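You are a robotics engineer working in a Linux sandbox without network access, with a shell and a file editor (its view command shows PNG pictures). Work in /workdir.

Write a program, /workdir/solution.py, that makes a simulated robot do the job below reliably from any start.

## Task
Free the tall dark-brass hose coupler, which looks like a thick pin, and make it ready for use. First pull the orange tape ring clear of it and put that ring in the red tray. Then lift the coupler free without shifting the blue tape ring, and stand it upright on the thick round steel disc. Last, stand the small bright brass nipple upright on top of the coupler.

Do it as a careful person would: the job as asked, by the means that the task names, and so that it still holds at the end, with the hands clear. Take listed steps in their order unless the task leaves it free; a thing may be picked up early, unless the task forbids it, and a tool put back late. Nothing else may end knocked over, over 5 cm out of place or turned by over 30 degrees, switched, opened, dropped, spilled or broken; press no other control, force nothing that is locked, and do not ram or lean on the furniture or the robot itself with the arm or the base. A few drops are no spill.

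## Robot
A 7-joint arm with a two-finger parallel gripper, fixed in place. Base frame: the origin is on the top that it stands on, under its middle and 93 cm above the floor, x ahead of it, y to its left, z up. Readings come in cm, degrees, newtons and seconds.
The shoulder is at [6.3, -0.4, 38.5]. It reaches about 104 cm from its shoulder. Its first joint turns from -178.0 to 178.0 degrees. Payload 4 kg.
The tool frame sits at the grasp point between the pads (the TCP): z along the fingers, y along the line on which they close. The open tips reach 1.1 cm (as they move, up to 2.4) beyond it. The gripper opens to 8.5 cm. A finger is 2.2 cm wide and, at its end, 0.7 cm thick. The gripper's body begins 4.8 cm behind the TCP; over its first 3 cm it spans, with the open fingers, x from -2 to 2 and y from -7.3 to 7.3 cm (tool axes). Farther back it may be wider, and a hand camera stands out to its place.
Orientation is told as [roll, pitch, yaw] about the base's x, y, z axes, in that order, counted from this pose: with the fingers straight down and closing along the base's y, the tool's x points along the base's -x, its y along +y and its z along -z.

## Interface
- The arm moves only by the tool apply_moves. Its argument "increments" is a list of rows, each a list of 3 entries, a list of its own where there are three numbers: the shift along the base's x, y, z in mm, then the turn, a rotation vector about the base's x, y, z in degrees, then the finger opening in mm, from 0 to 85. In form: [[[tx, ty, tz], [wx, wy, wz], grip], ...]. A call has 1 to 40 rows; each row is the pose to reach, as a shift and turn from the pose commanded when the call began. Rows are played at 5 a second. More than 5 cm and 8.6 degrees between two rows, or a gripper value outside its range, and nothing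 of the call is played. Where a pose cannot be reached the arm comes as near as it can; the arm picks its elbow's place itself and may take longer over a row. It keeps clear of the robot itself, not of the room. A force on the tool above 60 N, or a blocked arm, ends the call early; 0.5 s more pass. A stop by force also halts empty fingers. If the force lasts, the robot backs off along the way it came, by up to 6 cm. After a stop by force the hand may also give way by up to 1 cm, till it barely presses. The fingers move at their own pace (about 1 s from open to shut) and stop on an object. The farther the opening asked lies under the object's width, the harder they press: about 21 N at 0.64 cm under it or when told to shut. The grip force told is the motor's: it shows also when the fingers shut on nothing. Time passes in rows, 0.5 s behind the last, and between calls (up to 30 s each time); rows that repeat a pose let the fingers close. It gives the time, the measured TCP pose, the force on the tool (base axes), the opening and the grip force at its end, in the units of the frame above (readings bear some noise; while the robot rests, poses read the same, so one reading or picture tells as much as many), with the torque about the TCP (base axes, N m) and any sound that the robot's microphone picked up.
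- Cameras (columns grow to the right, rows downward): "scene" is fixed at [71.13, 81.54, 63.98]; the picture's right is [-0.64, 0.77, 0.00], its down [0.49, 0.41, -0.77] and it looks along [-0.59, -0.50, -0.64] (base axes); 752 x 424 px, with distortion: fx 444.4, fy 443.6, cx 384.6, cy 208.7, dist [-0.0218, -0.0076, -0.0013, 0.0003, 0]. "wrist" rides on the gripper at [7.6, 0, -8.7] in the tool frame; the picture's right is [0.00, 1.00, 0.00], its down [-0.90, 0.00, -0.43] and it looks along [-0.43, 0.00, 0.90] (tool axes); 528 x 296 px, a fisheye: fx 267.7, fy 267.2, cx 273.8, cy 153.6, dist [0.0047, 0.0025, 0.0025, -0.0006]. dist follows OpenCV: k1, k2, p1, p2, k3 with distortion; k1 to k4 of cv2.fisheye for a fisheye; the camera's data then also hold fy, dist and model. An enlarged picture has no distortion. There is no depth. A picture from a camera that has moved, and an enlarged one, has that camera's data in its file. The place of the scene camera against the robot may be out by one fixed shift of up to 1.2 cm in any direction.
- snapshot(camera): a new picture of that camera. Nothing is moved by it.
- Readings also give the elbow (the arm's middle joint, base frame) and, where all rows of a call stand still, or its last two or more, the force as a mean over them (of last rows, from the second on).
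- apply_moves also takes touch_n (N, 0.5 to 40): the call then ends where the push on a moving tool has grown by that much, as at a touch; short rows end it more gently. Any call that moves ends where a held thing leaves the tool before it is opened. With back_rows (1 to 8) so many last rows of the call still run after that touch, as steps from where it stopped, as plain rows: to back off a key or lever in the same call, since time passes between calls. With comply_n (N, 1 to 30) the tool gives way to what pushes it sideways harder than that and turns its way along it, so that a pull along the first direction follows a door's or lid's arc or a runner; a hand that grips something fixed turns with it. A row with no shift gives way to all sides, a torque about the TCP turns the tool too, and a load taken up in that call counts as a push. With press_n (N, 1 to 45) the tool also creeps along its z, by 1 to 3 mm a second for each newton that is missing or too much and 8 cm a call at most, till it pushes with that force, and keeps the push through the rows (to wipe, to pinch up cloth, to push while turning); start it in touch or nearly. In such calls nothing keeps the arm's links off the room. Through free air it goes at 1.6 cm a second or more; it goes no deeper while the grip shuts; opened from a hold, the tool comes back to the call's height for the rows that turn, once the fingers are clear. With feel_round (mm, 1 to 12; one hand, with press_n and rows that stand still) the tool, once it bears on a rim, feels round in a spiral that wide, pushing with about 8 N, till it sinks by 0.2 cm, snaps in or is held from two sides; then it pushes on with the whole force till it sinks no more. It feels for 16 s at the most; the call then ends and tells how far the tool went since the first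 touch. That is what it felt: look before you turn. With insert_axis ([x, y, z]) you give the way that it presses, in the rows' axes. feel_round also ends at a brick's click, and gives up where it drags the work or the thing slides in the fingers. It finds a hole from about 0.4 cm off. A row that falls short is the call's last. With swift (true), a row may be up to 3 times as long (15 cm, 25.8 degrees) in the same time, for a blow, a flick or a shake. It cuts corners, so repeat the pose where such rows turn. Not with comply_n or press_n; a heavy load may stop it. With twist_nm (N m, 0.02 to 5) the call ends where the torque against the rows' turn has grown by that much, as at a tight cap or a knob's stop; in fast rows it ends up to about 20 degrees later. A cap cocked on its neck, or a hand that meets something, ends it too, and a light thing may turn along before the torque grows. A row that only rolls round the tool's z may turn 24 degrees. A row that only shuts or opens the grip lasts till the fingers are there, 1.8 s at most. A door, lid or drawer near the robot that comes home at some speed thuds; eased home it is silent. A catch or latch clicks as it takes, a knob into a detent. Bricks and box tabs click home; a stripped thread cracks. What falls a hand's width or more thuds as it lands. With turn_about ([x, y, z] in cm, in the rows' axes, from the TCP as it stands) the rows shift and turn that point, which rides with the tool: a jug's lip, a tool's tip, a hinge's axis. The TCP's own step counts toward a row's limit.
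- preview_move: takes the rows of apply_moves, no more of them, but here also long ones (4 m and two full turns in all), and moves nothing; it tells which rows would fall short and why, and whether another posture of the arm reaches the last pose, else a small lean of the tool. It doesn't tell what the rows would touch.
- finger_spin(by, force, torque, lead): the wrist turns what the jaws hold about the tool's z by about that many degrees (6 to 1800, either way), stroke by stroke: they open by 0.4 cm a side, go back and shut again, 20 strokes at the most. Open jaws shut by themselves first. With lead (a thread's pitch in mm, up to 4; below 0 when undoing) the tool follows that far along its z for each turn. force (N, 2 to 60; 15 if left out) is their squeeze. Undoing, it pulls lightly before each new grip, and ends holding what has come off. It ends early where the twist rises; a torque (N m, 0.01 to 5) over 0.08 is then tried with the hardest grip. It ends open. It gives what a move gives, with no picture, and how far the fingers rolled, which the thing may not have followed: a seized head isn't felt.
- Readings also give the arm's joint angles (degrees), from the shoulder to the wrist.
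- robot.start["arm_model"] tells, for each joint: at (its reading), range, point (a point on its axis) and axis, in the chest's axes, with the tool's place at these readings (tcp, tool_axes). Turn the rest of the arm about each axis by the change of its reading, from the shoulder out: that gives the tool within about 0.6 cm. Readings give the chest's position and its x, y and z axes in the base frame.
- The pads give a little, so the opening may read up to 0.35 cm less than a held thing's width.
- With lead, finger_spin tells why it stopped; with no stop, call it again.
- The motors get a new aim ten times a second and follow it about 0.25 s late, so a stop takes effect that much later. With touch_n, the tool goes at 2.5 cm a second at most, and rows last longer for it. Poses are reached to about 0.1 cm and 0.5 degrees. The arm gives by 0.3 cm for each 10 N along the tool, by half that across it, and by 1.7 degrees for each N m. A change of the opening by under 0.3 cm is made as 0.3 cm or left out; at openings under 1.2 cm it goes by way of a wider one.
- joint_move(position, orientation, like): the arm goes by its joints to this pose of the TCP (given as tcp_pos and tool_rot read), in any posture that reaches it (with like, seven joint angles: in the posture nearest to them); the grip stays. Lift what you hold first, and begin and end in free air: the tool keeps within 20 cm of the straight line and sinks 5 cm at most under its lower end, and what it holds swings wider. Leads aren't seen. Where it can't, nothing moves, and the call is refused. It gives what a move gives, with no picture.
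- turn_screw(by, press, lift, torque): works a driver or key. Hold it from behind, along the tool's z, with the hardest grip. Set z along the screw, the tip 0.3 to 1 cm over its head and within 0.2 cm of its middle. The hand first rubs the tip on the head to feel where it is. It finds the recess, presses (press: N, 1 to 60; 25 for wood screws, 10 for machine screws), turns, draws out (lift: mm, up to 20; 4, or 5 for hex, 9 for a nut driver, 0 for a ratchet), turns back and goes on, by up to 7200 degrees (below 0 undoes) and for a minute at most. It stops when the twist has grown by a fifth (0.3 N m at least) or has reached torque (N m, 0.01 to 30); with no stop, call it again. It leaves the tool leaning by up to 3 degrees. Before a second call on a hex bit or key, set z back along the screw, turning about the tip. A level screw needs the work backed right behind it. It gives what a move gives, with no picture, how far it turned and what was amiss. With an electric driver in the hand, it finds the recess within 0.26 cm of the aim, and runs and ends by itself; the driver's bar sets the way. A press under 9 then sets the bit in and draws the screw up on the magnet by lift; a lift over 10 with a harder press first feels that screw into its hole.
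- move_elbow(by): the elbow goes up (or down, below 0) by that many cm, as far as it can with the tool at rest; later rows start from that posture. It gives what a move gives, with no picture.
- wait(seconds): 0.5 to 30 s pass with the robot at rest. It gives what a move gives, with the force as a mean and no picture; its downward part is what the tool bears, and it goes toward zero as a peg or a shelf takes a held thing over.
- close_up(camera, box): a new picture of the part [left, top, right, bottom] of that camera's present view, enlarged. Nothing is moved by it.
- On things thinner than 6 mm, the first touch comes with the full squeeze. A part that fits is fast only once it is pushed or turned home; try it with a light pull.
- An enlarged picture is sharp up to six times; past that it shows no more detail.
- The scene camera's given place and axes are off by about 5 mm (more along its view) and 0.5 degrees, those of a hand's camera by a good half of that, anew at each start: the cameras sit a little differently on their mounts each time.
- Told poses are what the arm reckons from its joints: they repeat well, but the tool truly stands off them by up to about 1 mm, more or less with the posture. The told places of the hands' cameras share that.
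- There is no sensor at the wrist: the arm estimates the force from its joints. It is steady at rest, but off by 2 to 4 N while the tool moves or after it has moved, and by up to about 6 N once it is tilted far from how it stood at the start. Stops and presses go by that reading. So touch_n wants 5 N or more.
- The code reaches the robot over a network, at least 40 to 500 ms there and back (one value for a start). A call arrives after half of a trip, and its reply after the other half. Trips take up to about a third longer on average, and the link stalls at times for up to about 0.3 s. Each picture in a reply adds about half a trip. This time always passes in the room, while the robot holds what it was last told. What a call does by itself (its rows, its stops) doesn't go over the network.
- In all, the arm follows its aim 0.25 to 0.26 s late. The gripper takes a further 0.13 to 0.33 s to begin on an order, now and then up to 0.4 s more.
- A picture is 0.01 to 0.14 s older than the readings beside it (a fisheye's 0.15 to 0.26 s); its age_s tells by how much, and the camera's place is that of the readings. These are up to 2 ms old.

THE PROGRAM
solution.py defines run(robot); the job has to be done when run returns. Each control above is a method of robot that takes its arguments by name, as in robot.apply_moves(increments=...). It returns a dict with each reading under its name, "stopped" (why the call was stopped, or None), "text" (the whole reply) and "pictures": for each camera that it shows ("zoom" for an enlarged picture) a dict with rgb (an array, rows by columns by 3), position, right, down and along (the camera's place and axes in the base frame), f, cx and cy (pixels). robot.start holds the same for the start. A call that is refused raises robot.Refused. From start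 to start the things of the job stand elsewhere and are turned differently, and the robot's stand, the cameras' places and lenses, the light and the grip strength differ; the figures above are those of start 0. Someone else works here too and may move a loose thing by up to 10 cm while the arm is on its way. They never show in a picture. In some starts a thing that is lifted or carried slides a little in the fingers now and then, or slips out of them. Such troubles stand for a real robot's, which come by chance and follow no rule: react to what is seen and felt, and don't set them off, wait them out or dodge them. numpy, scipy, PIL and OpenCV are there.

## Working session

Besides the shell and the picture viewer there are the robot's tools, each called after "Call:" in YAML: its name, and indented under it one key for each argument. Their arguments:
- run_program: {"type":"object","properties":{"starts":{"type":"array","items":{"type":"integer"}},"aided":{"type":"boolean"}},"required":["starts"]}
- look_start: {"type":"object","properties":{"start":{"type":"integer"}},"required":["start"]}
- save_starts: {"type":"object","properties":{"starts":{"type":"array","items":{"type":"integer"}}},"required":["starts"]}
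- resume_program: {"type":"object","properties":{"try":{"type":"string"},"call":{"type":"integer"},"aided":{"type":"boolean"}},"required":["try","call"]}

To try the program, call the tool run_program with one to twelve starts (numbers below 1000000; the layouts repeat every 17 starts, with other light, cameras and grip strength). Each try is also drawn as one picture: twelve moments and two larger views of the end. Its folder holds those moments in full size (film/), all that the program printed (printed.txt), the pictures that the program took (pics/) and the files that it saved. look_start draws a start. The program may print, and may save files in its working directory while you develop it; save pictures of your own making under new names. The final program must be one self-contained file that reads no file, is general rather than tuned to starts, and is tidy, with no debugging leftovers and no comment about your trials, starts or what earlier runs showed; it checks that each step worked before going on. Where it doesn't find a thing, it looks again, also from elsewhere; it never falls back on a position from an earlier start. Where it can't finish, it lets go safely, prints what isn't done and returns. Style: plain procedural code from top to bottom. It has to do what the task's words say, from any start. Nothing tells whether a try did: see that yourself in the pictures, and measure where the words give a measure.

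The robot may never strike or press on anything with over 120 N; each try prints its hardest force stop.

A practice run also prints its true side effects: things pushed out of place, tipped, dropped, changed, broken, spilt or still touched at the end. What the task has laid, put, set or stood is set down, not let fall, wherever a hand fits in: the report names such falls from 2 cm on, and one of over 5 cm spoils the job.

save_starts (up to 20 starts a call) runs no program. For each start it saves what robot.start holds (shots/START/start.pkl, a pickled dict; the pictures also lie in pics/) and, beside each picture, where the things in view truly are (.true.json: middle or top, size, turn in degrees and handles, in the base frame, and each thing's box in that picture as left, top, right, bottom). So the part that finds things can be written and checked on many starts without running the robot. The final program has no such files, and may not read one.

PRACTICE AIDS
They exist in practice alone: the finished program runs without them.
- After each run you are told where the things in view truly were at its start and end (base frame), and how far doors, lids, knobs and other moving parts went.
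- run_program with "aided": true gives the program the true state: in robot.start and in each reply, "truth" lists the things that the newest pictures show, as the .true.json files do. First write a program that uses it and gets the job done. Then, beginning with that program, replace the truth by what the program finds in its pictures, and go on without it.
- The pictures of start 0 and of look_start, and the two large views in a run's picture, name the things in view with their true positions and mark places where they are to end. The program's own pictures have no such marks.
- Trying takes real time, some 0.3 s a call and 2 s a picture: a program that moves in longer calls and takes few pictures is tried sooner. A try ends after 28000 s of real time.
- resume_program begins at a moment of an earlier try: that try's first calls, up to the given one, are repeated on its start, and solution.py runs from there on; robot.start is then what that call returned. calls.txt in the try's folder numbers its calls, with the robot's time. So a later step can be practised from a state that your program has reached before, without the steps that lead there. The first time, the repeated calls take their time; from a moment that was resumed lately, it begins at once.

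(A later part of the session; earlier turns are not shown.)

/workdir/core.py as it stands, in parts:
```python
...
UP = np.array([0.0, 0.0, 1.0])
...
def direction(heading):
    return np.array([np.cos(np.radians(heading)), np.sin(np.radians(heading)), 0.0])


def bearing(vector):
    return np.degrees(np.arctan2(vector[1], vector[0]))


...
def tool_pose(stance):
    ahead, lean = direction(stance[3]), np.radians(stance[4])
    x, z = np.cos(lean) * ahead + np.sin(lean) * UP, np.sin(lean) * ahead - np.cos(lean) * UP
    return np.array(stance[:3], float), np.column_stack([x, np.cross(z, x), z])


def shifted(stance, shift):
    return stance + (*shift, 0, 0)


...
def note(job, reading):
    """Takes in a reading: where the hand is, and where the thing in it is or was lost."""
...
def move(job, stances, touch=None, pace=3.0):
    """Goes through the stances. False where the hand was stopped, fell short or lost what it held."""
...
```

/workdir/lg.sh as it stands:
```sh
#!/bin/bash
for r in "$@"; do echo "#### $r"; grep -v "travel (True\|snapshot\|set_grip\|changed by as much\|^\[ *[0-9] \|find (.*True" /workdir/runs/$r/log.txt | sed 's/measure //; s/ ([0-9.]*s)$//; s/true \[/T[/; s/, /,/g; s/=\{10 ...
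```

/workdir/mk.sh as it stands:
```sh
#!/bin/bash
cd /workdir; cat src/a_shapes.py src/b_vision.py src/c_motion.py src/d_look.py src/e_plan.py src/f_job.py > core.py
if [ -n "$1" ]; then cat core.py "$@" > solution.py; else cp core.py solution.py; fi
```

View /workdir/start0/pics/000_scene.png

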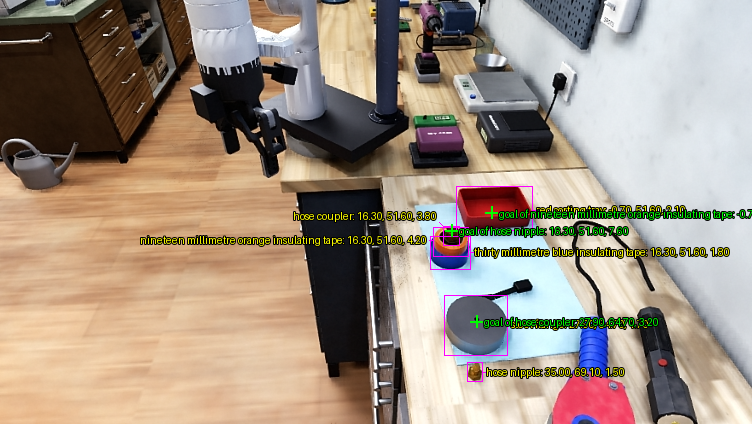

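```bash
cd /workdir && W=160 ./lg.sh 008_start4 | grep -v " NO " | head -130
```

```text
#### 008_start4
[ 12   15.3] wrist ring q=0.89 OK  [19.88,55.05,3.36] tilt 0 err [0.08,-0.15,0.11] T[19.8,55.2,4.2] tilt 0
[ 17   19.9] wrist tray q=0.96 OK  [2.96,55.08,0.27] tilt 0 err [0.16,-0.12,-0.08] T[2.8,55.2,2.1] tilt 0
[ 22   24.6] wrist ring q=0.91 OK  [19.9,55.03,3.37] tilt 0 err [0.1,-0.17,0.12] T[19.8,55.2,4.2] tilt 0
[ 23   24.6] wrist coupler q=0.88 OK  [19.91,55.06,0.2] tilt 0 err [0.11,-0.14,-0.1] T[19.8,55.2,3.8] tilt 0
[ 24   24.6] wrist blue ring q=0.99 OK  [19.92,55.04,0.25] tilt 0 err [0.12,-0.16,-0.05] T[19.8,55.2,1.8] tilt 0
[ 25   24.6] plan_pick ('ring',True,{'width': 6.4,'beside': 0.0,'depth': 1.0,'stance': [19.9,55.0,5.6,76.4,0.0],'in hand': 0})
[ 30   32.8] wrist ring q=0.92 OK  [19.86,55.07,3.34] tilt 0 err [0.06,-0.13,0.09] T[19.8,55.2,4.2] tilt 0
[ 32   38.3] pick ('ring',True)
[ 33   47.8] DROP ring [5.15,55.1,7.23,73.29,-0.4]
[ 38   56.7] transfer (('ring','tray'),'done',[],'==')
[ 43   61.3] wrist tray q=0.96 OK  [2.96,55.08,0.26] tilt 0 err [0.16,-0.12,-0.09] T[2.8,55.2,2.1] tilt 0
[ 49   64.9] wrist ring q=0.98 OK  [4.56,54.86,0.78] tilt 0 err [0.16,-0.14,0.03] T[4.4,55.0,1.7] tilt 0
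[ 50   64.9] plan_pick ('ring',True,{'width': 6.4,'beside': 0.0,'depth': 1.0,'stance': [4.5,54.7,3.3,77.0,15.0],'in hand': 15})
[ 55   75.8] wrist ring q=0.96 OK  [4.5,54.85,0.76] tilt 0 err [0.1,-0.15,0.01] T[4.4,55.0,1.7] tilt 0
[ 57   81.5] pick ('ring',True)
[ 58   83.3]    STOP stopped in row 2: the held thing left the tool; the commanded pose is now the measured one [4.42,54.68,6.0] 5.01 [0.1,-2.0,-2.1] []
[ 58   83.3] travel (False,[4.4,54.7,6.0,77.0,14.8],'j',[101.0,53.0,11.0,102.0,-19.0,12.0,-0.0])
[ 58   83.3] place ('tray',False)
[ 61   89.2] transfer (('ring','tray'),'done',[],'==')
[ 66   93.4] wrist tray q=0.96 OK  [2.97,55.09,0.27] tilt 0 err [0.17,-0.11,-0.08] T[2.8,55.2,2.1] tilt 0
[ 71   97.1] wrist ring q=0.63 OK  [4.44,54.72,2.12] tilt 7 err [-0.0,-0.18,1.37] T[4.4,54.8,1.7] tilt 0
[ 72   97.1] plan_pick ('ring',True,{'width': 6.4,'beside': 0.0,'depth': 1.0,'stance': [4.1,54.5,4.6,17.1,20.0],'in hand': 16})
[ 77  110.9] wrist ring q=0.69 OK  [4.39,54.71,1.21] tilt 0 err [-0.01,-0.09,0.46] T[4.4,54.8,1.7] tilt 0
[ 79  116.4] pick ('ring',True)
[ 80  117.9]    STOP stopped in row 2: the held thing left the tool; the commanded pose is now the measured one [4.17,54.58,5.85] 5.21 [-0.6,-2.0,-1.5] []
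[ 80  117.9] travel (False,[4.2,54.6,5.8,17.2,20.2],'j',[106.0,58.0,5.0,89.0,28.0,36.0,-109.0])
[ 80  117.9] place ('tray',False)
[ 83  123.8] transfer (('ring','tray'),'done',[],'==')
[ 88  129.1] wrist tray q=0.95 OK  [2.96,55.09,0.28] tilt 0 err [0.16,-0.11,-0.07] T[2.8,55.2,2.1] tilt 0
[ 93  132.7] wrist ring q=0.82 OK  [4.53,54.49,1.46] tilt 3 err [0.09,-0.19,0.7] T[4.4,54.7,1.7] tilt 0
[ 94  132.7] plan_pick ('ring',True,{'width': 0.9,'beside': 2.7,'depth': 1.0,'stance': [1.8,55.1,4.4,77.1,0.0],'in hand': 1})
[ 99  145.3] wrist ring q=0.97 OK  [4.5,54.62,0.79] tilt 0 err [0.1,-0.08,0.04] T[4.4,54.7,1.7] tilt 0
[101  150.8] pick ('ring',True)
[104  156.0] wrist tray q=0.93 OK  [2.94,55.11,0.34] tilt 0 err [0.14,-0.09,-0.01] T[2.8,55.2,2.1] tilt 0
[105  156.0] in hand ring q=0.83 shift [-0.19,0.08,-0.0] tilt 0.3 err [0.08,-0.03,0.02] T[2.5,51.5,5.7] tilt 0
[108  163.5] lower (True,'dz',0.08)
[111  169.4] place ('tray',True)
[112  169.4] wrist ring q=0.96 OK  [2.96,55.11,0.77] tilt 0 err [0.06,-0.09,0.02] T[2.9,55.2,1.7] tilt 0
[112  169.4] transfer (('ring','tray'),'done',['ring'],'==')
[117  176.5] wrist disc q=0.96 OK  [31.56,68.12,0.25] tilt 0 err [0.16,-0.08,-0.05] T[31.4,68.2,1.7] tilt 0
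[122  181.1] wrist coupler q=0.86 OK  [19.92,55.04,0.11] tilt 0 err [0.12,-0.16,-0.19] T[19.8,55.2,3.8] tilt 0
[123  181.1] wrist blue ring q=0.95 OK  [19.94,55.02,0.19] tilt 0 err [0.14,-0.18,-0.11] T[19.8,55.2,1.8] tilt 0
[124  181.1] plan_pick ('coupler',True,{'width': 2.4,'beside': 0.0,'depth': 1.0,'stance': [19.7,54.2,7.9,76.3,35.0],'in hand': 35})
[129  189.1] wrist coupler q=0.84 OK  [19.87,55.06,0.2] tilt 0 err [0.07,-0.14,-0.1] T[19.8,55.2,3.8] tilt 0
[131  194.9] pick ('coupler',True)
[132  201.8] DROP coupler [24.89,60.42,11.56,48.45,65.25]
[137  211.1] transfer (('coupler','disc'),'done',['ring'],'==')
[142  215.6] wrist disc q=0.95 OK  [31.58,68.11,0.25] tilt 0 err [0.18,-0.19,-0.05] T[31.4,68.3,1.7] tilt 0
[151  219.5] wrist coupler q=0.87 OK  [29.77,61.84,1.76] tilt 94 err [0.16,-0.17,0.01] T[32.7,60.4,1.5] tilt 95
[151  219.5] plan_pick ('coupler',True,None)
[152  219.5] plan_pick ('coupler',False,{'width': 7.0,'beside': 0.0,'depth': 0.6,'stance': [32.9,60.2,2.5,62.5,0.0],'in hand': 180})
[157  242.7] wrist coupler q=0.93 OK  [29.7,61.8,1.79] tilt 94 err [0.1,-0.19,0.02] T[32.7,60.4,1.5] tilt 95
[159  248.7] pick ('coupler',True)
[163  265.2] lower (True,'dz',0.03)
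[166  270.9] put_aside 
[166  270.9] transfer (('coupler','disc'),'done',['ring'],'==')
[171  278.1] wrist disc q=0.96 OK  [31.54,68.13,0.24] tilt 0 err [0.14,-0.17,-0.06] T[31.4,68.3,1.7] tilt 0
[176  282.9] wrist coupler q=0.84 OK  [13.49,60.28,1.61] tilt 90 err [0.11,-0.13,-0.07] T[12.5,63.8,1.7] tilt 90
[177  282.9] wrist tray q=0.78 OK  [2.94,55.06,0.21] tilt 0 err [0.14,-0.14,-0.14] T[2.8,55.2,2.1] tilt 0
[178  282.9] wrist blue ring q=0.94 OK  [19.95,55.1,0.23] tilt 0 err [0.15,-0.1,-0.07] T[19.8,55.2,1.8] tilt 0
[179  282.9] plan_pick ('coupler',True,{'width': 3.0,'beside': 0.0,'depth': 1.0,'stance': [12.5,64.1,3.0,104.5,-5.0],'in hand': 85})
[184  293.2] pick ('coupler',False)
[184  293.2] transfer (('coupler','disc'),'done',['ring'],'==')
[189  298.9] wrist disc q=0.96 OK  [31.55,68.1,0.26] tilt 0 err [0.15,-0.2,-0.04] T[31.4,68.3,1.7] tilt 0
[194  303.7] wrist coupler q=0.52 OK  [14.52,63.01,1.56] tilt 80 err [-0.39,0.23,0.44] T[14.4,66.2,1.7] tilt 90
[195  303.7] wrist blue ring q=0.71 OK  [19.95,55.08,0.25] tilt 0 err [0.15,-0.12,-0.05] T[19.8,55.2,1.8] tilt 0
[196  303.7] plan_pick ('coupler',True,{'width': 3.0,'beside': 0.0,'depth': 1.0,'stance': [14.0,66.8,3.6,98.4,0.0],'in hand': 80})
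[201  313.0] wrist coupler q=0.82 OK  [15.0,62.67,1.57] tilt 89 err [0.12,-0.07,-0.1] T[14.4,66.2,1.7] tilt 90
[203  319.0] pick ('coupler',True)
[210  340.1] wrist disc q=0.57 OK  [31.57,68.13,0.24] tilt 0 err [0.17,-0.17,-0.06] T[31.4,68.3,1.7] tilt 0
[217  358.7] wrist disc q=0.52 OK  [31.55,68.12,0.18] tilt 0 err [0.15,-0.18,-0.12] T[31.4,68.3,1.7] tilt 0
[224  376.9] wrist disc q=0.52 OK  [31.57,68.13,0.22] tilt 0 err [0.17,-0.17,-0.08] T[31.4,68.3,1.7] tilt 0
[231  394.9] wrist disc q=0.52 OK  [31.59,68.11,0.22] tilt 0 err [0.19,-0.19,-0.08] T[31.4,68.3,1.7] tilt 0
[238  412.8] wrist disc q=0.56 OK  [31.56,68.12,0.2] tilt 0 err [0.16,-0.18,-0.1] T[31.4,68.3,1.7] tilt 0
[238  412.8] place ('disc',False)
[241  431.0] lower (True,'dz',-0.03)
[244  436.9] put_aside 
[244  436.9] transfer (('coupler','disc'),'done',['ring'],'==')
[249  442.4] wrist disc q=0.95 OK  [31.56,68.11,0.25] tilt 0 err [0.16,-0.19,-0.05] T[31.4,68.3,1.7] tilt 0
[254  447.2] wrist coupler q=0.85 OK  [11.77,63.26,1.56] tilt 90 err [0.12,-0.07,-0.12] T[10.7,66.7,1.7] tilt 90
[255  447.2] wrist tray q=0.77 OK  [3.0,55.03,0.22] tilt 0 err [0.2,-0.17,-0.13] T[2.8,55.2,2.1] tilt 0
[256  447.2]    preview would fall short: row 1,2,3 (row 1: joint 7 at its end (1 is at the shoulder); short by 0.6 cm and 1.0 degrees; another posture of the a
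[257  447.2]    preview would fall short: row 1,2,3 (row 1: joint 7 at its end (1 is at the shoulder); short by 0.6 cm and 1.0 degrees; another posture of the a
[258  447.2] plan_pick ('coupler',True,{'width': 3.0,'beside': 0.0,'depth': 1.0,'stance': [10.8,66.8,3.0,105.8,0.0],'in hand': 90})
[263  457.0] wrist coupler q=0.83 OK  [11.76,63.26,1.58] tilt 90 err [0.11,-0.07,-0.1] T[10.7,66.7,1.7] tilt 90
[265  462.9] pick ('coupler',True)
[266  467.6]    STOP stopped in row 6: the held thing left the tool; the commanded pose is now the measured one [15.73,66.09,8.4] 1.76 [0.1,-2.1,0.0] []
[266  467.6] travel (False,[15.7,66.1,8.4,106.6,20.1],'j',[48.0,81.0,-72.0,77.0,-97.0,-55.0,162.0])
[266  467.6] place ('disc',False)
[269  473.5] transfer (('coupler','disc'),'done',['ring'],'==')
[274  477.6] wrist disc q=0.95 OK  [31.58,68.1,0.23] tilt 0 err [0.18,-0.2,-0.07] T[31.4,68.3,1.7] tilt 0
[283  482.1] wrist coupler q=0.83 OK  [15.46,63.74,1.46] tilt 89 err [0.11,-0.09,-0.19] T[14.4,67.2,1.7] tilt 90
[284  482.1]    preview would fall short: row 2,3 (row 2: joint 7 at its end (1 is at the shoulder); short by 3.8 cm and 1.0 degrees; another posture of the arm
[285  482.1]    preview would fall short: row 2,3 (row 2: joint 7 at its end (1 is at the shoulder); short by 3.8 cm and 1.0 degrees; another posture of the arm
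[286  482.1]    preview would fall short: row 2,3 (row 2: joint 7 at its end (1 is at the shoulder); short by 3.8 cm and 1.0 degrees; another posture of the arm
[286  482.1] plan_pick ('coupler',True,None)
[287  482.1] plan_pick ('coupler',False,{'width': 3.0,'beside': 0.0,'depth': 0.6,'stance': [14.6,66.9,3.3,105.7,10.0],'in hand': 99})
[292  503.8] wrist coupler q=0.77 OK  [15.45,63.73,1.76] tilt 94 err [0.11,-0.11,-0.2] T[14.4,67.2,1.7] tilt 90
[294  509.8] pick ('coupler',True)
[295  512.4]    STOP stopped in row 3: the held thing left the tool; the commanded pose is now the measured one [14.27,66.61,7.6] 1.76 [0.3,-1.3,-0.9] []
[295  512.4] travel (False,[14.3,66.6,7.6,105.4,10.1],'j',[57.0,82.0,-70.0,64.0,-104.0,-66.0,168.0])
[298  518.5] put_aside 
[298  518.5] transfer (('coupler','disc'),'done',['ring'],'==')
[303  522.9] wrist disc q=0.95 OK  [31.56,68.12,0.24] tilt 0 err [0.16,-0.18,-0.06] T[31.4,68.3,1.7] tilt 0
[312  527.5] wrist coupler q=0.84 OK  [16.12,64.42,1.46] tilt 89 err [0.17,-0.04,-0.18] T[14.9,67.8,1.7] tilt 90
[313  527.5]    preview would fall short: row 1,2,3 (row 1: joint 7 at its end (1 is at the shoulder); short by 0.9 cm and 2.0 degrees; another posture of the a
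[314  527.5]    preview would fall short: row 1,2,3 (row 1: joint 7 at its end (1 is at the shoulder); short by 0.9 cm and 2.0 degrees; another posture of the a
[315  527.5]    preview would fall short: row 1,2,3 (row 1: joint 7 at its end (1 is at the shoulder); short by 0.9 cm and 2.0 degrees; another posture of the a
[315  527.5] plan_pick ('coupler',True,None)
[316  527.5] plan_pick ('coupler',False,{'width': 3.0,'beside': 0.0,'depth': 0.3,'stance': [15.3,67.1,3.5,107.5,20.0],'in hand': 109})
[321  552.3] wrist coupler q=0.93 OK  [16.12,64.39,1.58] tilt 90 err [0.17,-0.07,-0.14] T[14.9,67.8,1.7] tilt 90
[323  558.3] pick ('coupler',True)
[324  562.3]    STOP None [12.81,65.81,7.6] 3.19 [1.1,-1.1,-2.2] ['out of reach,approached as far as the arm can: row 5 (row 5: joint 7 at its end (1 is at the 
[324  562.3] travel (False,[12.8,65.8,7.6,118.8,20.2],'j',[48.0,92.0,-88.0,76.0,-86.0,-67.0,175.0])
[325  563.4]    STOP None [12.86,65.89,7.66] 3.19 [0.6,-1.0,-2.1] ['out of reach,approached as far as the arm can: row 2 (row 2: joint 7 at its end (1 is at the
[325  563.4] travel (False,[12.9,65.9,7.7,118.8,20.2],'j',[48.0,92.0,-88.0,76.0,-87.0,-67.0,175.0])
[328  570.6] lower (True,'dz',-0.15)
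[331  576.3] put_aside 
[331  576.3] transfer (('coupler','disc'),'done',['ring'],'==')
[336  581.8] wrist disc q=0.94 OK  [31.56,68.11,0.21] tilt 0 err [0.16,-0.19,-0.09] T[31.4,68.3,1.7] tilt 0
[341  586.6] wrist coupler q=0.84 OK  [10.27,64.14,1.43] tilt 89 err [0.09,-0.04,-0.2] T[9.1,67.5,1.7] tilt 90
[342  586.6] wrist tray q=0.74 OK  [3.0,55.05,0.25] tilt 0 err [0.2,-0.15,-0.1] T[2.8,55.2,2.1] tilt 0
[343  586.6] plan_pick ('coupler',True,{'width': 3.0,'beside': 0.0,'depth': 1.0,'stance': [9.1,67.7,2.9,108.0,0.0],'in hand': 89})
[348  596.3] wrist coupler q=0.84 OK  [10.27,64.11,1.57] tilt 89 err [0.09,-0.06,-0.1] T[9.1,67.5,1.7] tilt 90
[350  602.5] pick ('coupler',True)
[357  625.9] wrist disc q=0.56 OK  [31.58,68.12,0.25] tilt 0 err [0.18,-0.18,-0.05] T[31.4,68.3,1.7] tilt 0
[364  643.9] wrist disc q=0.55 OK  [31.57,68.11,0.23] tilt 0 err [0.17,-0.19,-0.07] T[31.4,68.3,1.7] tilt 0
[371  661.7] wrist disc q=0.55 OK  [31.58,68.12,0.23] tilt 0 err [0.18,-0.18,-0.07] T[31.4,68.3,1.7] tilt 0
[378  679.7] wrist disc q=0.52 OK  [31.56,68.08,0.24] tilt 0 err [0.16,-0.22,-0.06] T[31.4,68.3,1.7] tilt 0
```

```bash
cd /workdir && for r in runs/00[2-8]*; do n=$(grep -c "left the tool" $r/calls.txt 2>/dev/null); m=$(grep -c "left the tool" $r/log.txt 2>/dev/null); p=$(grep -c "left the tool" $r/printed.txt 2>/dev/null); echo "$r calls:$n log:$m printed:$p"; done; ls runs/005_start4; head -c 1500 runs/005_start4/calls.txt; W=160 ./lg.sh 008_start3 | grep -v " NO " | grep "STOP\|DROP\|pick\|place\|aside" | head -60
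```

```text
runs/002_start5 calls:0 log: printed:0
runs/003_start5 calls:0 log: printed:0
runs/004_start5 calls:0 log: printed:1
runs/005_start0 calls:0 log:0 printed:0
runs/005_start1 calls:0 log:2 printed:0
runs/005_start2 calls:0 log:0 printed:0
runs/005_start3 calls:0 log:0 printed:0
runs/005_start4 calls:0 log:1 printed:0
runs/005_start6 calls:0 log:0 printed:0
runs/005_start7 calls:0 log:2 printed:0
runs/005_start8 calls:0 log:1 printed:0
runs/006_start0 calls:0 log: printed:0
runs/006_start11 calls:0 log: printed:0
runs/006_start15 calls:0 log: printed:0
runs/006_start9 calls:0 log: printed:0
runs/007_start0 calls:0 log:0 printed:0
runs/007_start5 calls:0 log:0 printed:0
runs/008_start1 calls:0 log:0 printed:0
runs/008_start2 calls:0 log:0 printed:0
runs/008_start3 calls:0 log:1 printed:0
runs/008_start4 calls:0 log:5 printed:0
calls.txt
film
film.png
log.txt
pics
printed.txt
solution.py
1 3.8 s apply_moves
2 4.8 s apply_moves
3 8.9 s apply_moves
4 11.2 s apply_moves
5 13.2 s apply_moves
6 15.8 s apply_moves
7 16.9 s apply_moves
8 18.6 s apply_moves
9 20.5 s apply_moves
10 21.9 s apply_moves
11 23.5 s apply_moves
12 25.5 s apply_moves
13 27.3 s apply_moves
14 29.1 s apply_moves
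15 30.4 s apply_moves
16 32.2 s apply_moves
17 33.4 s apply_moves
18 33.5 s snapshot
19 33.6 s snapshot
20 33.8 s close_up
21 34.0 s close_up
22 35.2 s apply_moves
23 37.0 s apply_moves
24 38.8 s apply_moves
25 41.0 s apply_moves
26 43.6 s apply_moves
27 44.6 s apply_moves
28 44.7 s snapshot
29 44.9 s close_up
30 47.4 s apply_moves
31 49.0 s apply_moves
32 50.2 s apply_moves
33 51.6 s apply_moves
34 53.2 s apply_moves
35 53.3 s snapshot
36 53.5 s close_up
37 54.5 s apply_moves
38 56.9 s apply_moves
39 58.7 s apply_moves
40 60.3 s apply_moves
41 62.0 s apply_moves
42 63.5 s apply_moves
43 63.6 s snapshot
44 63.8 s close_up
45 66.4 s apply_moves
46 68.0 s apply_moves
47 69.2 s apply_moves
48 69.3 s snapshot
49 69.5 s close_up
[ 25   27.0] plan_pick ('ring',True,{'width': 6.4,'beside': 0.0,'depth': 1.0,'stance': [19.7,55.2,5.7,76.4,0.0],'in hand': 0})
[ 32   40.7] pick ('ring',True)
[ 33   48.5] DROP ring [8.89,55.13,7.75,52.24,-0.2]
[ 49   65.5] plan_pick ('ring',True,{'width': 6.4,'beside': 0.0,'depth': 1.0,'stance': [8.9,55.1,6.9,87.3,0.0],'in hand': 0})
[ 56   77.7] pick ('ring',True)
[ 66   96.8] place ('tray',True)
[ 79  108.5] plan_pick ('coupler',True,{'width': 2.4,'beside': 0.0,'depth': 1.0,'stance': [19.6,54.5,7.9,76.4,35.0],'in hand': 35})
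[ 86  122.3] pick ('coupler',True)
[ 87  128.6] DROP coupler [25.47,61.87,11.85,102.67,61.24]
[108  146.7] plan_pick ('coupler',True,{'width': 3.0,'beside': 0.0,'depth': 0.6,'stance': [17.8,64.4,3.0,172.6,-35.0],'in hand': 53})
[115  175.0] pick ('coupler',True)
[125  198.4] place ('disc',True)
[137  209.4] plan_pick ('nipple',True,{'width': 1.4,'beside': 0.0,'depth': 1.0,'stance': [46.3,76.4,3.7,62.5,35.0],'in hand': 35})
[144  225.2] pick ('nipple',True)
[145  231.2]    STOP stopped in row 9: the held thing left the tool; the commanded pose is now the measured one [40.15,72.79,11.55] 0.2 [3.0,5.6,-1.2] ['heard: 
[171  269.5] plan_pick ('nipple',True,None)
[171  269.5] plan_pick ('nipple',False,None)
[181  279.6] plan_pick ('nipple',True,None)
[181  279.6] plan_pick ('nipple',False,None)
[191  289.6] plan_pick ('nipple',True,None)
[191  289.6] plan_pick ('nipple',False,None)
[201  299.5] plan_pick ('nipple',True,None)
[201  299.5] plan_pick ('nipple',False,None)
[211  309.4] plan_pick ('nipple',True,None)
[211  309.4] plan_pick ('nipple',False,None)
[221  319.3] plan_pick ('nipple',True,None)
[221  319.3] plan_pick ('nipple',False,None)
[231  328.8] plan_pick ('nipple',True,None)
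[231  328.8] plan_pick ('nipple',False,None)
[241  338.6] plan_pick ('nipple',True,None)
[241  338.6] plan_pick ('nipple',False,None)
[251  348.3] plan_pick ('nipple',True,None)
[251  348.3] plan_pick ('nipple',False,None)
[261  358.2] plan_pick ('nipple',True,None)
[261  358.2] plan_pick ('nipple',False,None)
[271  368.2] plan_pick ('nipple',True,None)
[271  368.2] plan_pick ('nipple',False,None)
```

```bash
cd /workdir && W=200 ./lg.sh 008_start2 | grep -v " NO " | grep "STOP\|DROP\|pick\|place\|aside\|travel" | head -60; grep -h "left the tool" runs/005*/printed.txt runs/006*/printed.txt runs/006*/log.txt runs/007*/log.txt | head
```

```text
[ 25   23.9] plan_pick ('ring',True,{'width': 6.4,'beside': 0.0,'depth': 1.0,'stance': [23.4,58.8,5.7,74.0,0.0],'in hand': 0})
[ 32   38.0] pick ('ring',True)
[ 33   45.2] DROP ring [15.38,58.77,7.24,76.85,0.2]
[ 54   62.2] plan_pick ('ring',True,{'width': 6.4,'beside': 0.0,'depth': 1.0,'stance': [16.4,59.5,4.4,28.6,-20.0],'in hand': 23})
[ 61   84.0] pick ('ring',True)
[ 71  109.0] place ('tray',True)
[ 84  119.9] plan_pick ('coupler',True,{'width': 2.4,'beside': 0.0,'depth': 1.0,'stance': [23.1,58.1,8.0,74.0,35.0],'in hand': 35})
[ 91  133.4] pick ('coupler',True)
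[ 92  141.6] DROP coupler [30.7,66.77,11.56,49.07,66.84]
[109  159.2] plan_pick ('coupler',True,{'width': 2.4,'beside': 0.0,'depth': 1.0,'stance': [33.1,69.8,8.4,69.1,35.0],'in hand': 35})
[114  169.5] pick ('coupler',False)
[125  177.9] plan_pick ('coupler',True,{'width': 2.4,'beside': 0.0,'depth': 1.0,'stance': [33.1,69.4,10.1,69.0,35.0],'in hand': 35})
[132  190.5] pick ('coupler',True)
[142  206.6] place ('disc',True)
[154  215.2] plan_pick ('nipple',True,{'width': 1.4,'beside': 0.0,'depth': 1.0,'stance': [46.0,78.0,3.8,63.2,35.0],'in hand': 35})
[161  230.3] pick ('nipple',True)
[162  234.6]    STOP None [43.86,75.68,8.44] 1.4 [0.6,2.3,0.6] ['out of reach,approached as far as the arm can: row 6 (row 6: joint 4 at its end (1 is at the shoulder); short by 0.9 cm and 7.0 degrees
[162  234.6] travel (False,[43.9,75.7,8.4,51.9,21.7],'j',[65.0,90.0,-1.0,3.0,6.0,66.0,-14.0])
[169  265.5] put_aside 
[181  276.3] plan_pick ('nipple',True,{'width': 1.4,'beside': 0.0,'depth': 1.0,'stance': [13.5,66.8,3.9,68.9,35.0],'in hand': 35})
[188  291.9] pick ('nipple',True)
[199  319.4] place ('coupler',True)grep: runs/006*/log.txt: No such file or directory
```

```bash
cd /workdir && for r in 005_start1 005_start4 005_start7 005_start8; do echo "## $r"; grep -B3 -A1 "left the tool" runs/$r/log.txt | cut -c1-220; done; grep -B3 "left the tool" runs/004_start5/printed.txt | cut -c1-250
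```

```text
## 005_start1
25.0 go [23.22 58.44 13.12] e [-0.01 -0.07 -0.01] [-0.4  0.  -0.4] F [-0.3, 0.2, 0.5] w 5.03 0.0   coupler [23.3, 58.7, 3.8] t0 y-45.0
26.8 go [23.22 58.44  8.12] e [ 0.02 -0.1  -0.04] [-0.5 -0.  -0.4] F [-0.5, -0.5, 0.9] w 5.03 0.1   coupler [23.3, 58.7, 3.8] t0 y-45.0
28.5 go [23.22 58.44  8.12] e [-0.03 -0.06  0.  ] [-0.1  0.1 -0.4] F [0.4, 0.3, 0.4] w 2.4 32.7   coupler [23.3, 58.7, 3.8] t0 y-45.0
29.8 go [23.22 58.44 13.12] e [-0.   -0.09 -2.08] [-0.3  0.2 -0.4] F [1.0, -1.3, 0.0] w 0.0 22.0 stopped in row 5: the held thing left the tool; the commanded pose is now the measured one  coupler [23.3, 58.6, 3.8] t0 y-
31.6 go [23.22 58.35 11.04] e [ 0.   -0.02  0.  ] [0. 0. 0.] F [1.0, -0.7, 0.5] w 0.0 24.2   coupler [23.3, 58.6, 3.8] t0 y-42.0
--
53.5 go [42.99 76.4   7.49] e [-0.08 -0.06 -0.01] [-0.2  0.  -0.1] F [-0.5, -0.6, 0.3] w 3.6 0.1   nipple [43.0, 77.2, 1.5] t0 y-63.0
55.9 go [42.99 76.4   3.49] e [-0.06 -0.12 -0.  ] [-0.2  0.  -0.1] F [-1.4, -0.6, 0.1] w 3.6 0.0   nipple [43.0, 77.2, 1.5] t0 y-63.0
57.6 go [42.99 76.4   3.49] e [-0.05 -0.11  0.04] [-0.1  0.  -0.1] F [-1.7, -0.6, 0.5] w 1.36 32.6   nipple [43.0, 77.2, 1.5] t0 y-63.0
59.0 go [42.99 76.4   7.49] e [-0.07 -0.07 -0.  ] [-0.2  0.  -0.1] F [-0.1, 1.5, -0.8] w 0.0 26.9 stopped in row 5: the held thing left the tool; the commanded pose is now the measured one  nipple [42.6, 77.2, 1.5] t0 y-
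60.7 go [42.92 76.33  7.49] e [ 0.    0.03 -0.02] [0. 0. 0.] F [-0.1, 1.3, -0.9] w 0.0 26.6   nipple [42.6, 77.2, 1.5] t0 y-66.0
## 005_start4
25.5 go [19.73 54.94 13.12] e [ 0.06 -0.07  0.01] [ 0.1 -0.  -0.3] F [-0.7, -2.3, -0.3] w 5.04 0.0   coupler [19.8, 55.2, 3.8] t0 y-45.0
27.3 go [19.73 54.94  8.12] e [ 0.05 -0.04  0.01] [ 0.1 -0.1 -0.4] F [-0.3, -0.6, -1.1] w 5.04 0.0   coupler [19.8, 55.2, 3.8] t0 y-45.0
29.1 go [19.73 54.94  8.12] e [ 0.05 -0.03  0.04] [ 0.1 -0.1 -0.4] F [-0.2, -0.7, -0.7] w 2.41 45.0   coupler [19.8, 55.2, 3.8] t0 y-45.0
30.4 go [19.73 54.94 13.12] e [-0.03 -0.1  -1.83] [ 0.1 -0.  -0.4] F [-0.4, -1.8, -2.0] w 0.0 16.8 stopped in row 5: the held thing left the tool; the commanded pose is now the measured one  coupler [19.8, 55.2, 3.8] t0 
32.2 go [19.7  54.84 11.29] e [0. 0. 0.] [-0.  -0.1 -0. ] F [-0.3, -2.1, -2.2] w 0.0 36.1   coupler [19.8, 55.2, 3.8] t0 y-44.0
## 005_start7
14.2 go [19.8 55.2 11.5] e [ 0.04 -0.04  0.02] [-0.2  0.   0. ] F [-1.2, -0.9, -2.1] w 6.19 22.3   orange [19.8, 55.1, 10.2] t0 y-45.0
17.1 go [ 2.8 55.2 11.5] e [ 0.01 -0.08 -0.05] [-0.1 -0.1  0.1] F [1.0, 0.5, -1.2] w 6.19 22.6   orange [2.8, 55.1, 10.1] t0 y-76.0
18.4 go [ 2.8 55.2 11.5] e [-0.01  0.01  0.01] [-0.1 -0.1  0.1] F [0.8, 0.6, -0.9] w 6.19 22.6   orange [2.8, 55.2, 10.2] t0 y-76.0
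21.3 go [ 2.8 55.2  4. ] e [0.02 0.45 1.  ] [ 0.4 -0.2  0. ] F [0.3, -1.6, 5.8] w 0.0 13.4 stopped in row 6: the held thing left the tool; the commanded pose is now the measured one  orange [1.0, 57.5, 1.6] t0 y-70.0
23.4 go [ 2.82 55.65  5.  ] e [0.   0.02 0.  ] [-0.   0.1  0. ] F [0.0, -1.4, 5.8] w 0.0 13.2   orange [1.0, 57.5, 1.6] t0 y-70.0
--
54.6 go [-0.4  57.3   3.05] e [-0.14  0.05  1.8 ] [-0.   0.2  0.5] F [0.9, -0.8, 0.8] w 8.48 0.2 stopped in row 8: the force on the tool changed by as much as was asked; the commanded pose now lies on the row's line, as 
   MOVED red sorting tray [ 2.8 55.2  2.1] [ 5.2 55.9  2. ] -45.0 0
57.2 go [-0.54 57.35  4.85] e [-0.75  0.34  1.25] [1.1 0.5 0.3] F [-9.4, -3.7, 20.3] w 0.0 13.5   orange [2.0, 57.9, 1.6] t0 y-67.0
58.5 go [-0.4 57.3 11.5] e [ 0.08 -0.05 -4.33] [ 0.  -0.4 -0.3] F [-0.4, -0.5, 0.2] w 0.0 16.6 stopped in row 3: the held thing left the tool; the commanded pose is now the measured one  orange [2.1, 57.9, 1.7] t0 y-67.0
60.6 go [-0.32 57.25  7.17] e [0. 0. 0.] [ 0.  -0.   0.1] F [0.0, -0.3, 0.7] w 0.0 16.7   orange [2.1, 57.9, 1.7] t0 y-67.0
## 005_start8
26.9 go [19.73 54.94 13.12] e [0.05 0.01 0.01] [0.2 0.3 0. ] F [1.6, -0.8, -2.0] w 5.01 0.0   coupler [19.8, 55.2, 3.8] t0 y-45.0
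28.8 go [19.73 54.94  8.12] e [-0.05  0.04 -0.04] [ 0.2  0.3 -0.1] F [-0.1, 0.2, -1.0] w 5.01 0.2   coupler [19.8, 55.2, 3.8] t0 y-45.0
31.0 go [19.73 54.94  8.12] e [-0.05  0.05 -0.01] [ 0.2  0.3 -0.1] F [0.1, 0.3, -0.7] w 2.41 23.0   coupler [19.7, 55.2, 3.8] t1 y-45.0
32.6 go [19.73 54.94 13.12] e [-0.04  0.01 -1.68] [ 0.2  0.3 -0.1] F [0.9, -0.4, -1.4] w 0.0 18.5 stopped in row 5: the held thing left the tool; the commanded pose is now the measured one  coupler [19.8, 55.2, 3.8] t0 y
34.6 go [19.69 54.95 11.44] e [ 0.04  0.   -0.01] [0. 0. 0.] F [1.0, -0.6, -1.4] w 0.0 18.2   coupler [19.8, 55.2, 3.8] t0 y-44.0
49.2 go [39.19 64.62  3.5 ] e [ 0.02 -0.09 -0.06] [-0.2  0.  -0.2] F [0.6, -2.4, 0.1] w 3.6 0.0   nipple [39.2, 64.9, 1.5] t0 y-16.0
51.4 go [39.19 64.62  3.5 ] e [ 0.01 -0.08  0.01] [-0.2  0.1 -0.2] F [1.2, -2.7, 0.8] w 1.36 37.1  {'mean force': [1.2, -2.9, 0.46]} nipple [39.2, 64.9, 1.5] t1 y-16.0
53.0 go [39.19 64.62  7.5 ] e [ 0.02 -0.05  0.01] [-0.2  0.  -0.2] F [0.5, -3.0, -0.3] w 1.36 36.4   nipple [39.2, 64.9, 5.5] t1 y-16.0
54.8 go [39.19 64.62 15.5 ] e [ 0.   -0.05  0.08] [-0.1  0.  -0.2] F [0.1, -1.6, 2.7] w 0.0 29.7 stopped in row 5: the held thing left the tool; the commanded pose is now the measured one {'stopped in row 5': 'the held thing left the tool; the comman
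```

```bash
cd /workdir && sed -n '/\[203 /,/\[217 /p' runs/008_start4/log.txt | cut -c1-200; cat rv.py
```

```text
[203  319.0] set_grip (1.8, 3.16, 44.8, [14.51, 66.32, 2.99, 97.8, 0.3]) (0.0s)
[203  319.0] pick ('coupler', True) (0.8s)
[204  329.8] travel (True, [33.2, 63.5, 9.7, 109.8, 89.6], 'j', [8.0, 126.0, -90.0, 74.0, 16.0, 27.0, 110.0]) (0.3s)
[206  330.9] measure wrist disc q=0.00 NO  [31.03, 65.68, 0.26] tilt 0 err [-0.37, -2.62, -0.04] true [31.4, 68.3, 1.7] tilt 0 (0.0s)
[207  339.0] travel (True, [29.5, 62.5, 20.0, 69.9, 24.8], 'j', [90.0, 49.0, 37.0, 86.0, -52.0, 35.0, 40.0]) (0.4s)
[209  340.1] snapshot wrist
[210  340.1] measure wrist disc q=0.57 OK  [31.57, 68.13, 0.24] tilt 0 err [0.17, -0.17, -0.06] true [31.4, 68.3, 1.7] tilt 0 (0.2s)
[210  340.1] find ('disc', True) (0.6s)
[211  348.6] travel (True, [33.3, 63.6, 9.7, 109.8, 89.9], 'j', [8.0, 125.0, -88.0, 74.0, 12.0, 27.0, 114.0]) (0.2s)
[213  349.7] measure wrist disc q=0.00 NO  [31.05, 65.7, 0.24] tilt 0 err [-0.35, -2.6, -0.06] true [31.4, 68.3, 1.7] tilt 0 (0.0s)
[214  357.6] travel (True, [29.5, 62.5, 20.0, 69.7, 25.1], 'j', [42.0, 57.0, -52.0, 84.0, -112.0, -43.0, 133.0]) (0.3s)
[216  358.7] snapshot wrist
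[217  358.7] measure wrist disc q=0.52 OK  [31.55, 68.12, 0.18] tilt 0 err [0.15, -0.18, -0.12] true [31.4, 68.3, 1.7] tilt 0 (0.1s)
from dv import *
import sys
def recs(run):
    R=pickle.load(open(f'runs/{run}/rec.pkl','rb'))
    return R
def pic_of(r): return dict(r['pic'],rgb=cv2.imdecode(r['pic']['png'],1),cache={})
def others_of(r): return [(K.SHAPES[o],p) for o,p in r['things'].items() if o!=r['name']]+[(K.hand_shape(r['width']),r['tool'])]
def show(r,pose=None,label='',crop=True):
    pic=pic_of(r)
    if r['kind']=='view': 
        im=pic['rgb'].copy();im=np.pad(im,((0,im.shape[1]-im.shape[0]),(0,0),(0,0)))
    else:
        try: im=overlay(pic,K.SHAPES[r['name']],pose or r['pose'],others_of(r),crop=crop)
        except Exception: im=pic['rgb'].copy()
    im=cv2.resize(im,(480,480),interpolation=cv2.INTER_AREA)
    cv2.putText(im,f"{r['n']} {r['name']} {r['q']:.2f} {label}",(4,18),0,0.6,(255,0,255),2);return im
if __name__=='__main__':
    ims=[];crop=True
    for a in sys.argv[1:]:
        if a=='full':crop=False;continue
        run,ns=a.split(':');ns=list(map(int,ns.split(',')))
        ims+=[show(r,crop=crop) for r in recs(run) if r['n'] in ns]
    sheet(ims,min(4,len(ims)),400)
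```

```bash
cd /workdir && python3 rv.py full 008_start4:206,210 && cat dv.py | head -40
```

```text
import numpy as np, cv2, json, glob, pickle
from scipy.spatial.transform import Rotation as Rot
def load(p):
    d=json.load(open(p.replace('.png','.json')))
    d={k:(np.array(v,float) if isinstance(v,list) else v) for k,v in d.items()}
    d['rgb']=cv2.imread(p)[...,::-1].copy();return d
def ray(pic,u,v):
    return pic['along']+pic['right']*(u-pic['cx'])/pic['f']+pic['down']*(v-pic['cy'])/pic['f']
def pj(pic,P):
    d=np.asarray(P)-pic['position'];z=d@pic['along']
    return np.stack([pic['cx']+pic['f']*(d@pic['right'])/z,pic['cy']+pic['f']*(d@pic['down'])/z],-1)
import core as K
def L(p):
    d=load(p);d['cache']={};return d
def overlay(pic,shape,pose,others=(),s=2,col=(0,255,0),im=None,crop=True):
    if im is None: im=cv2.resize((255*(pic['rgb']/255.)**0.75).astype(np.uint8),None,fx=s,fy=s,interpolation=cv2.INTER_CUBIC)
    P=K.visible(pic,shape,pose,others)[0];q=(K.project(pic,P)+.5)*s-.5
    for a in q:
        if abs(a).max()<1e4: cv2.circle(im,(int(a[0]*16),int(a[1]*16)),16,col,-1,cv2.LINE_AA,4)
    if crop:
        c=(q.min(0)+q.max(0))/2;r=int((q.max(0)-q.min(0)).max()*.58)
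        return cv2.getRectSubPix(im,(2*r,2*r),tuple(map(float,c)))
    return im
def sheet(ims,cols,W,out='m.png'):
    ims=[cv2.resize(i,(W,W),interpolation=cv2.INTER_AREA if i.shape[0]>W else cv2.INTER_CUBIC) for i in ims]
    while len(ims)%cols: ims.append(ims[0]*0)
    cv2.imwrite(out,np.vstack([np.hstack(ims[i:i+cols]) for i in range(0,len(ims),cols)])[...,::-1])
```

View /workdir/m.png

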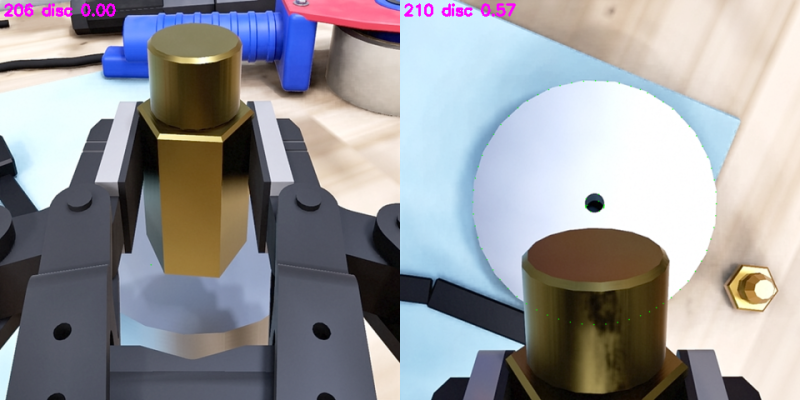

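```bash
cd /workdir && cat > exp1.py <<'EOF'

def run(robot):
    start = robot.start
    shoulder = np.array(start["chest position"]) + start["arm_model"]["point"][1] @ np.array(start["chest axes"])
    heading = bearing(start["tcp_pos"] - shoulder) + start["joint angles"][6]
    job = {"robot": robot, "shoulder": shoulder, "stance": np.array([0, 0, 0, heading, 0]), "grip": 3.0,
           "held": None, "things": {}, "views": [], "done": set(), "camera error": np.zeros(3)}
    note(job, start)
    f=open('log.txt','w')
    def show(tag,r):
        note(job,r)
        print(tag,np.round(job['stance']).astype(int).tolist(),'j',np.round(r['joint angles']).astype(int).tolist(),'elb',np.round(r['elbow']).astype(int).tolist(),r['t'],r['stopped'],file=f,flush=True)
    def st(r,az,z,sw,lean): return np.array([*(shoulder+r*direction(az))[:2],z,az+sw,lean])
    def go(s):
        ok=move(job,[s]);show(f'go {ok}',robot.wait(seconds=0.5))
    def reset():
        s=st(55,70,27,0,0);p,a=tool_pose(s)
        go(shifted(job['stance'],(27-job['stance'][2])*UP))
        try:
            r=robot.joint_move(position=p.tolist(),orientation=Rotation.from_matrix(a*(-1,1,-1)).as_euler('xyz',degrees=True).tolist(),like=[70,35,0,100,0,45,0])
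            job['stance'][3]=70;show('RESET',r)
        except robot.Refused as e: print('refused',e,file=f)
    def elbow():
        r=robot.move_elbow(by=40);show('  elbow',r);print('   ',r['text'][:150].replace('\n',' '),file=f)
    for sw0,sw1,lean,fix in ((100,40,65,0),(100,0,65,0),(-100,-30,65,0),(130,20,65,1),(20,0,80,0)):
        reset()
        go(st(58,75,14,sw0,-35))
        if fix: elbow()
        go(st(64,70,14,(sw0+sw1)/2,(lean-35)/2))
        if fix: elbow()
        go(st(70,65,14,sw1,lean))
        elbow()
        go(st(62,65,20,0,25))
        elbow()
EOF
./mk.sh exp1.py
```

```text
(no output)
```

Call:
run_program:
  starts: [4]
  aided: true

```text
start 4: the program ran to its end; ended at 148 s after 67 calls; force stops 0; side effects: none; picture: runs/009_start4/film.png
truly, at the start (base frame, cm): nineteen millimetre orange insulating tape middle [19.8, 55.2, 4.2], turned -45.0 degrees; red sorting tray middle [2.8, 55.2, 2.1], turned -45.0 degrees; hose coupler middle [19.8, 55.2, 3.8], turned -45.0 degrees; steel flange middle [31.4, 68.2, 1.7], turned -45.0 degrees; hose nipple middle [36.7, 62.5, 1.5], turned 94.0 degrees; thirty millimetre blue insulating tape middle [19.8, 55.2, 1.8], turned -45.0 degrees; repair mat middle [16.2, 63.6, 0.2], turned -43.0 degrees; battery pack middle [-8.1, 32.9, 4.6], turned 45.0 degrees; strap buckle middle [22.0, 67.6, 1.0], turned -35.0 degrees; battery holder middle [-8.1, 32.9, 1.0], turned 45.0 degrees
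truly, at the end (base frame, cm): nineteen millimetre orange insulating tape middle [19.8, 55.2, 4.2], turned -45.0 degrees; red sorting tray middle [2.8, 55.2, 2.1], turned -45.0 degrees; hose coupler middle [19.8, 55.2, 3.8], turned -45.0 degrees; steel flange middle [31.4, 68.2, 1.7], turned -45.0 degrees; hose nipple middle [36.7, 62.5, 1.5], turned 94.0 degrees; thirty millimetre blue insulating tape middle [19.8, 55.2, 1.8], turned -45.0 degrees; strap buckle middle [22.0, 67.6, 1.0], turned -35.0 degrees; repair mat middle [16.2, 63.6, 0.2], turned -43.0 degrees; black screwdriver middle [22.2, 66.0, -14.0], turned 133.0 degrees; orange screwdriver middle [18.5, 61.6, -14.0], turned 139.0 degrees; tape dispenser middle [32.4, 87.4, 3.6], turned 19.0 degrees; first bench drawer middle [10.9, 56.3, -14.0], slid to 0.0 (shut 0.0, open 39.7); blue screwdriver middle [7.5, 46.9, -14.0], turned 143.0 degrees; black cable middle [3.2, 79.8, 0.5]; torch middle [19.4, 94.3, 2.3], turned 24.0 degrees
truly, parts that move: first bench drawer slides from 0 (shut) to 397 (open) mm: 0 at the start, 0 to 0 on the way, 0 at the end; second bench drawer slides from 0 (shut) to 397 (open) mm: 0 at the start, 0 to 0 on the way, 0 at the end
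```

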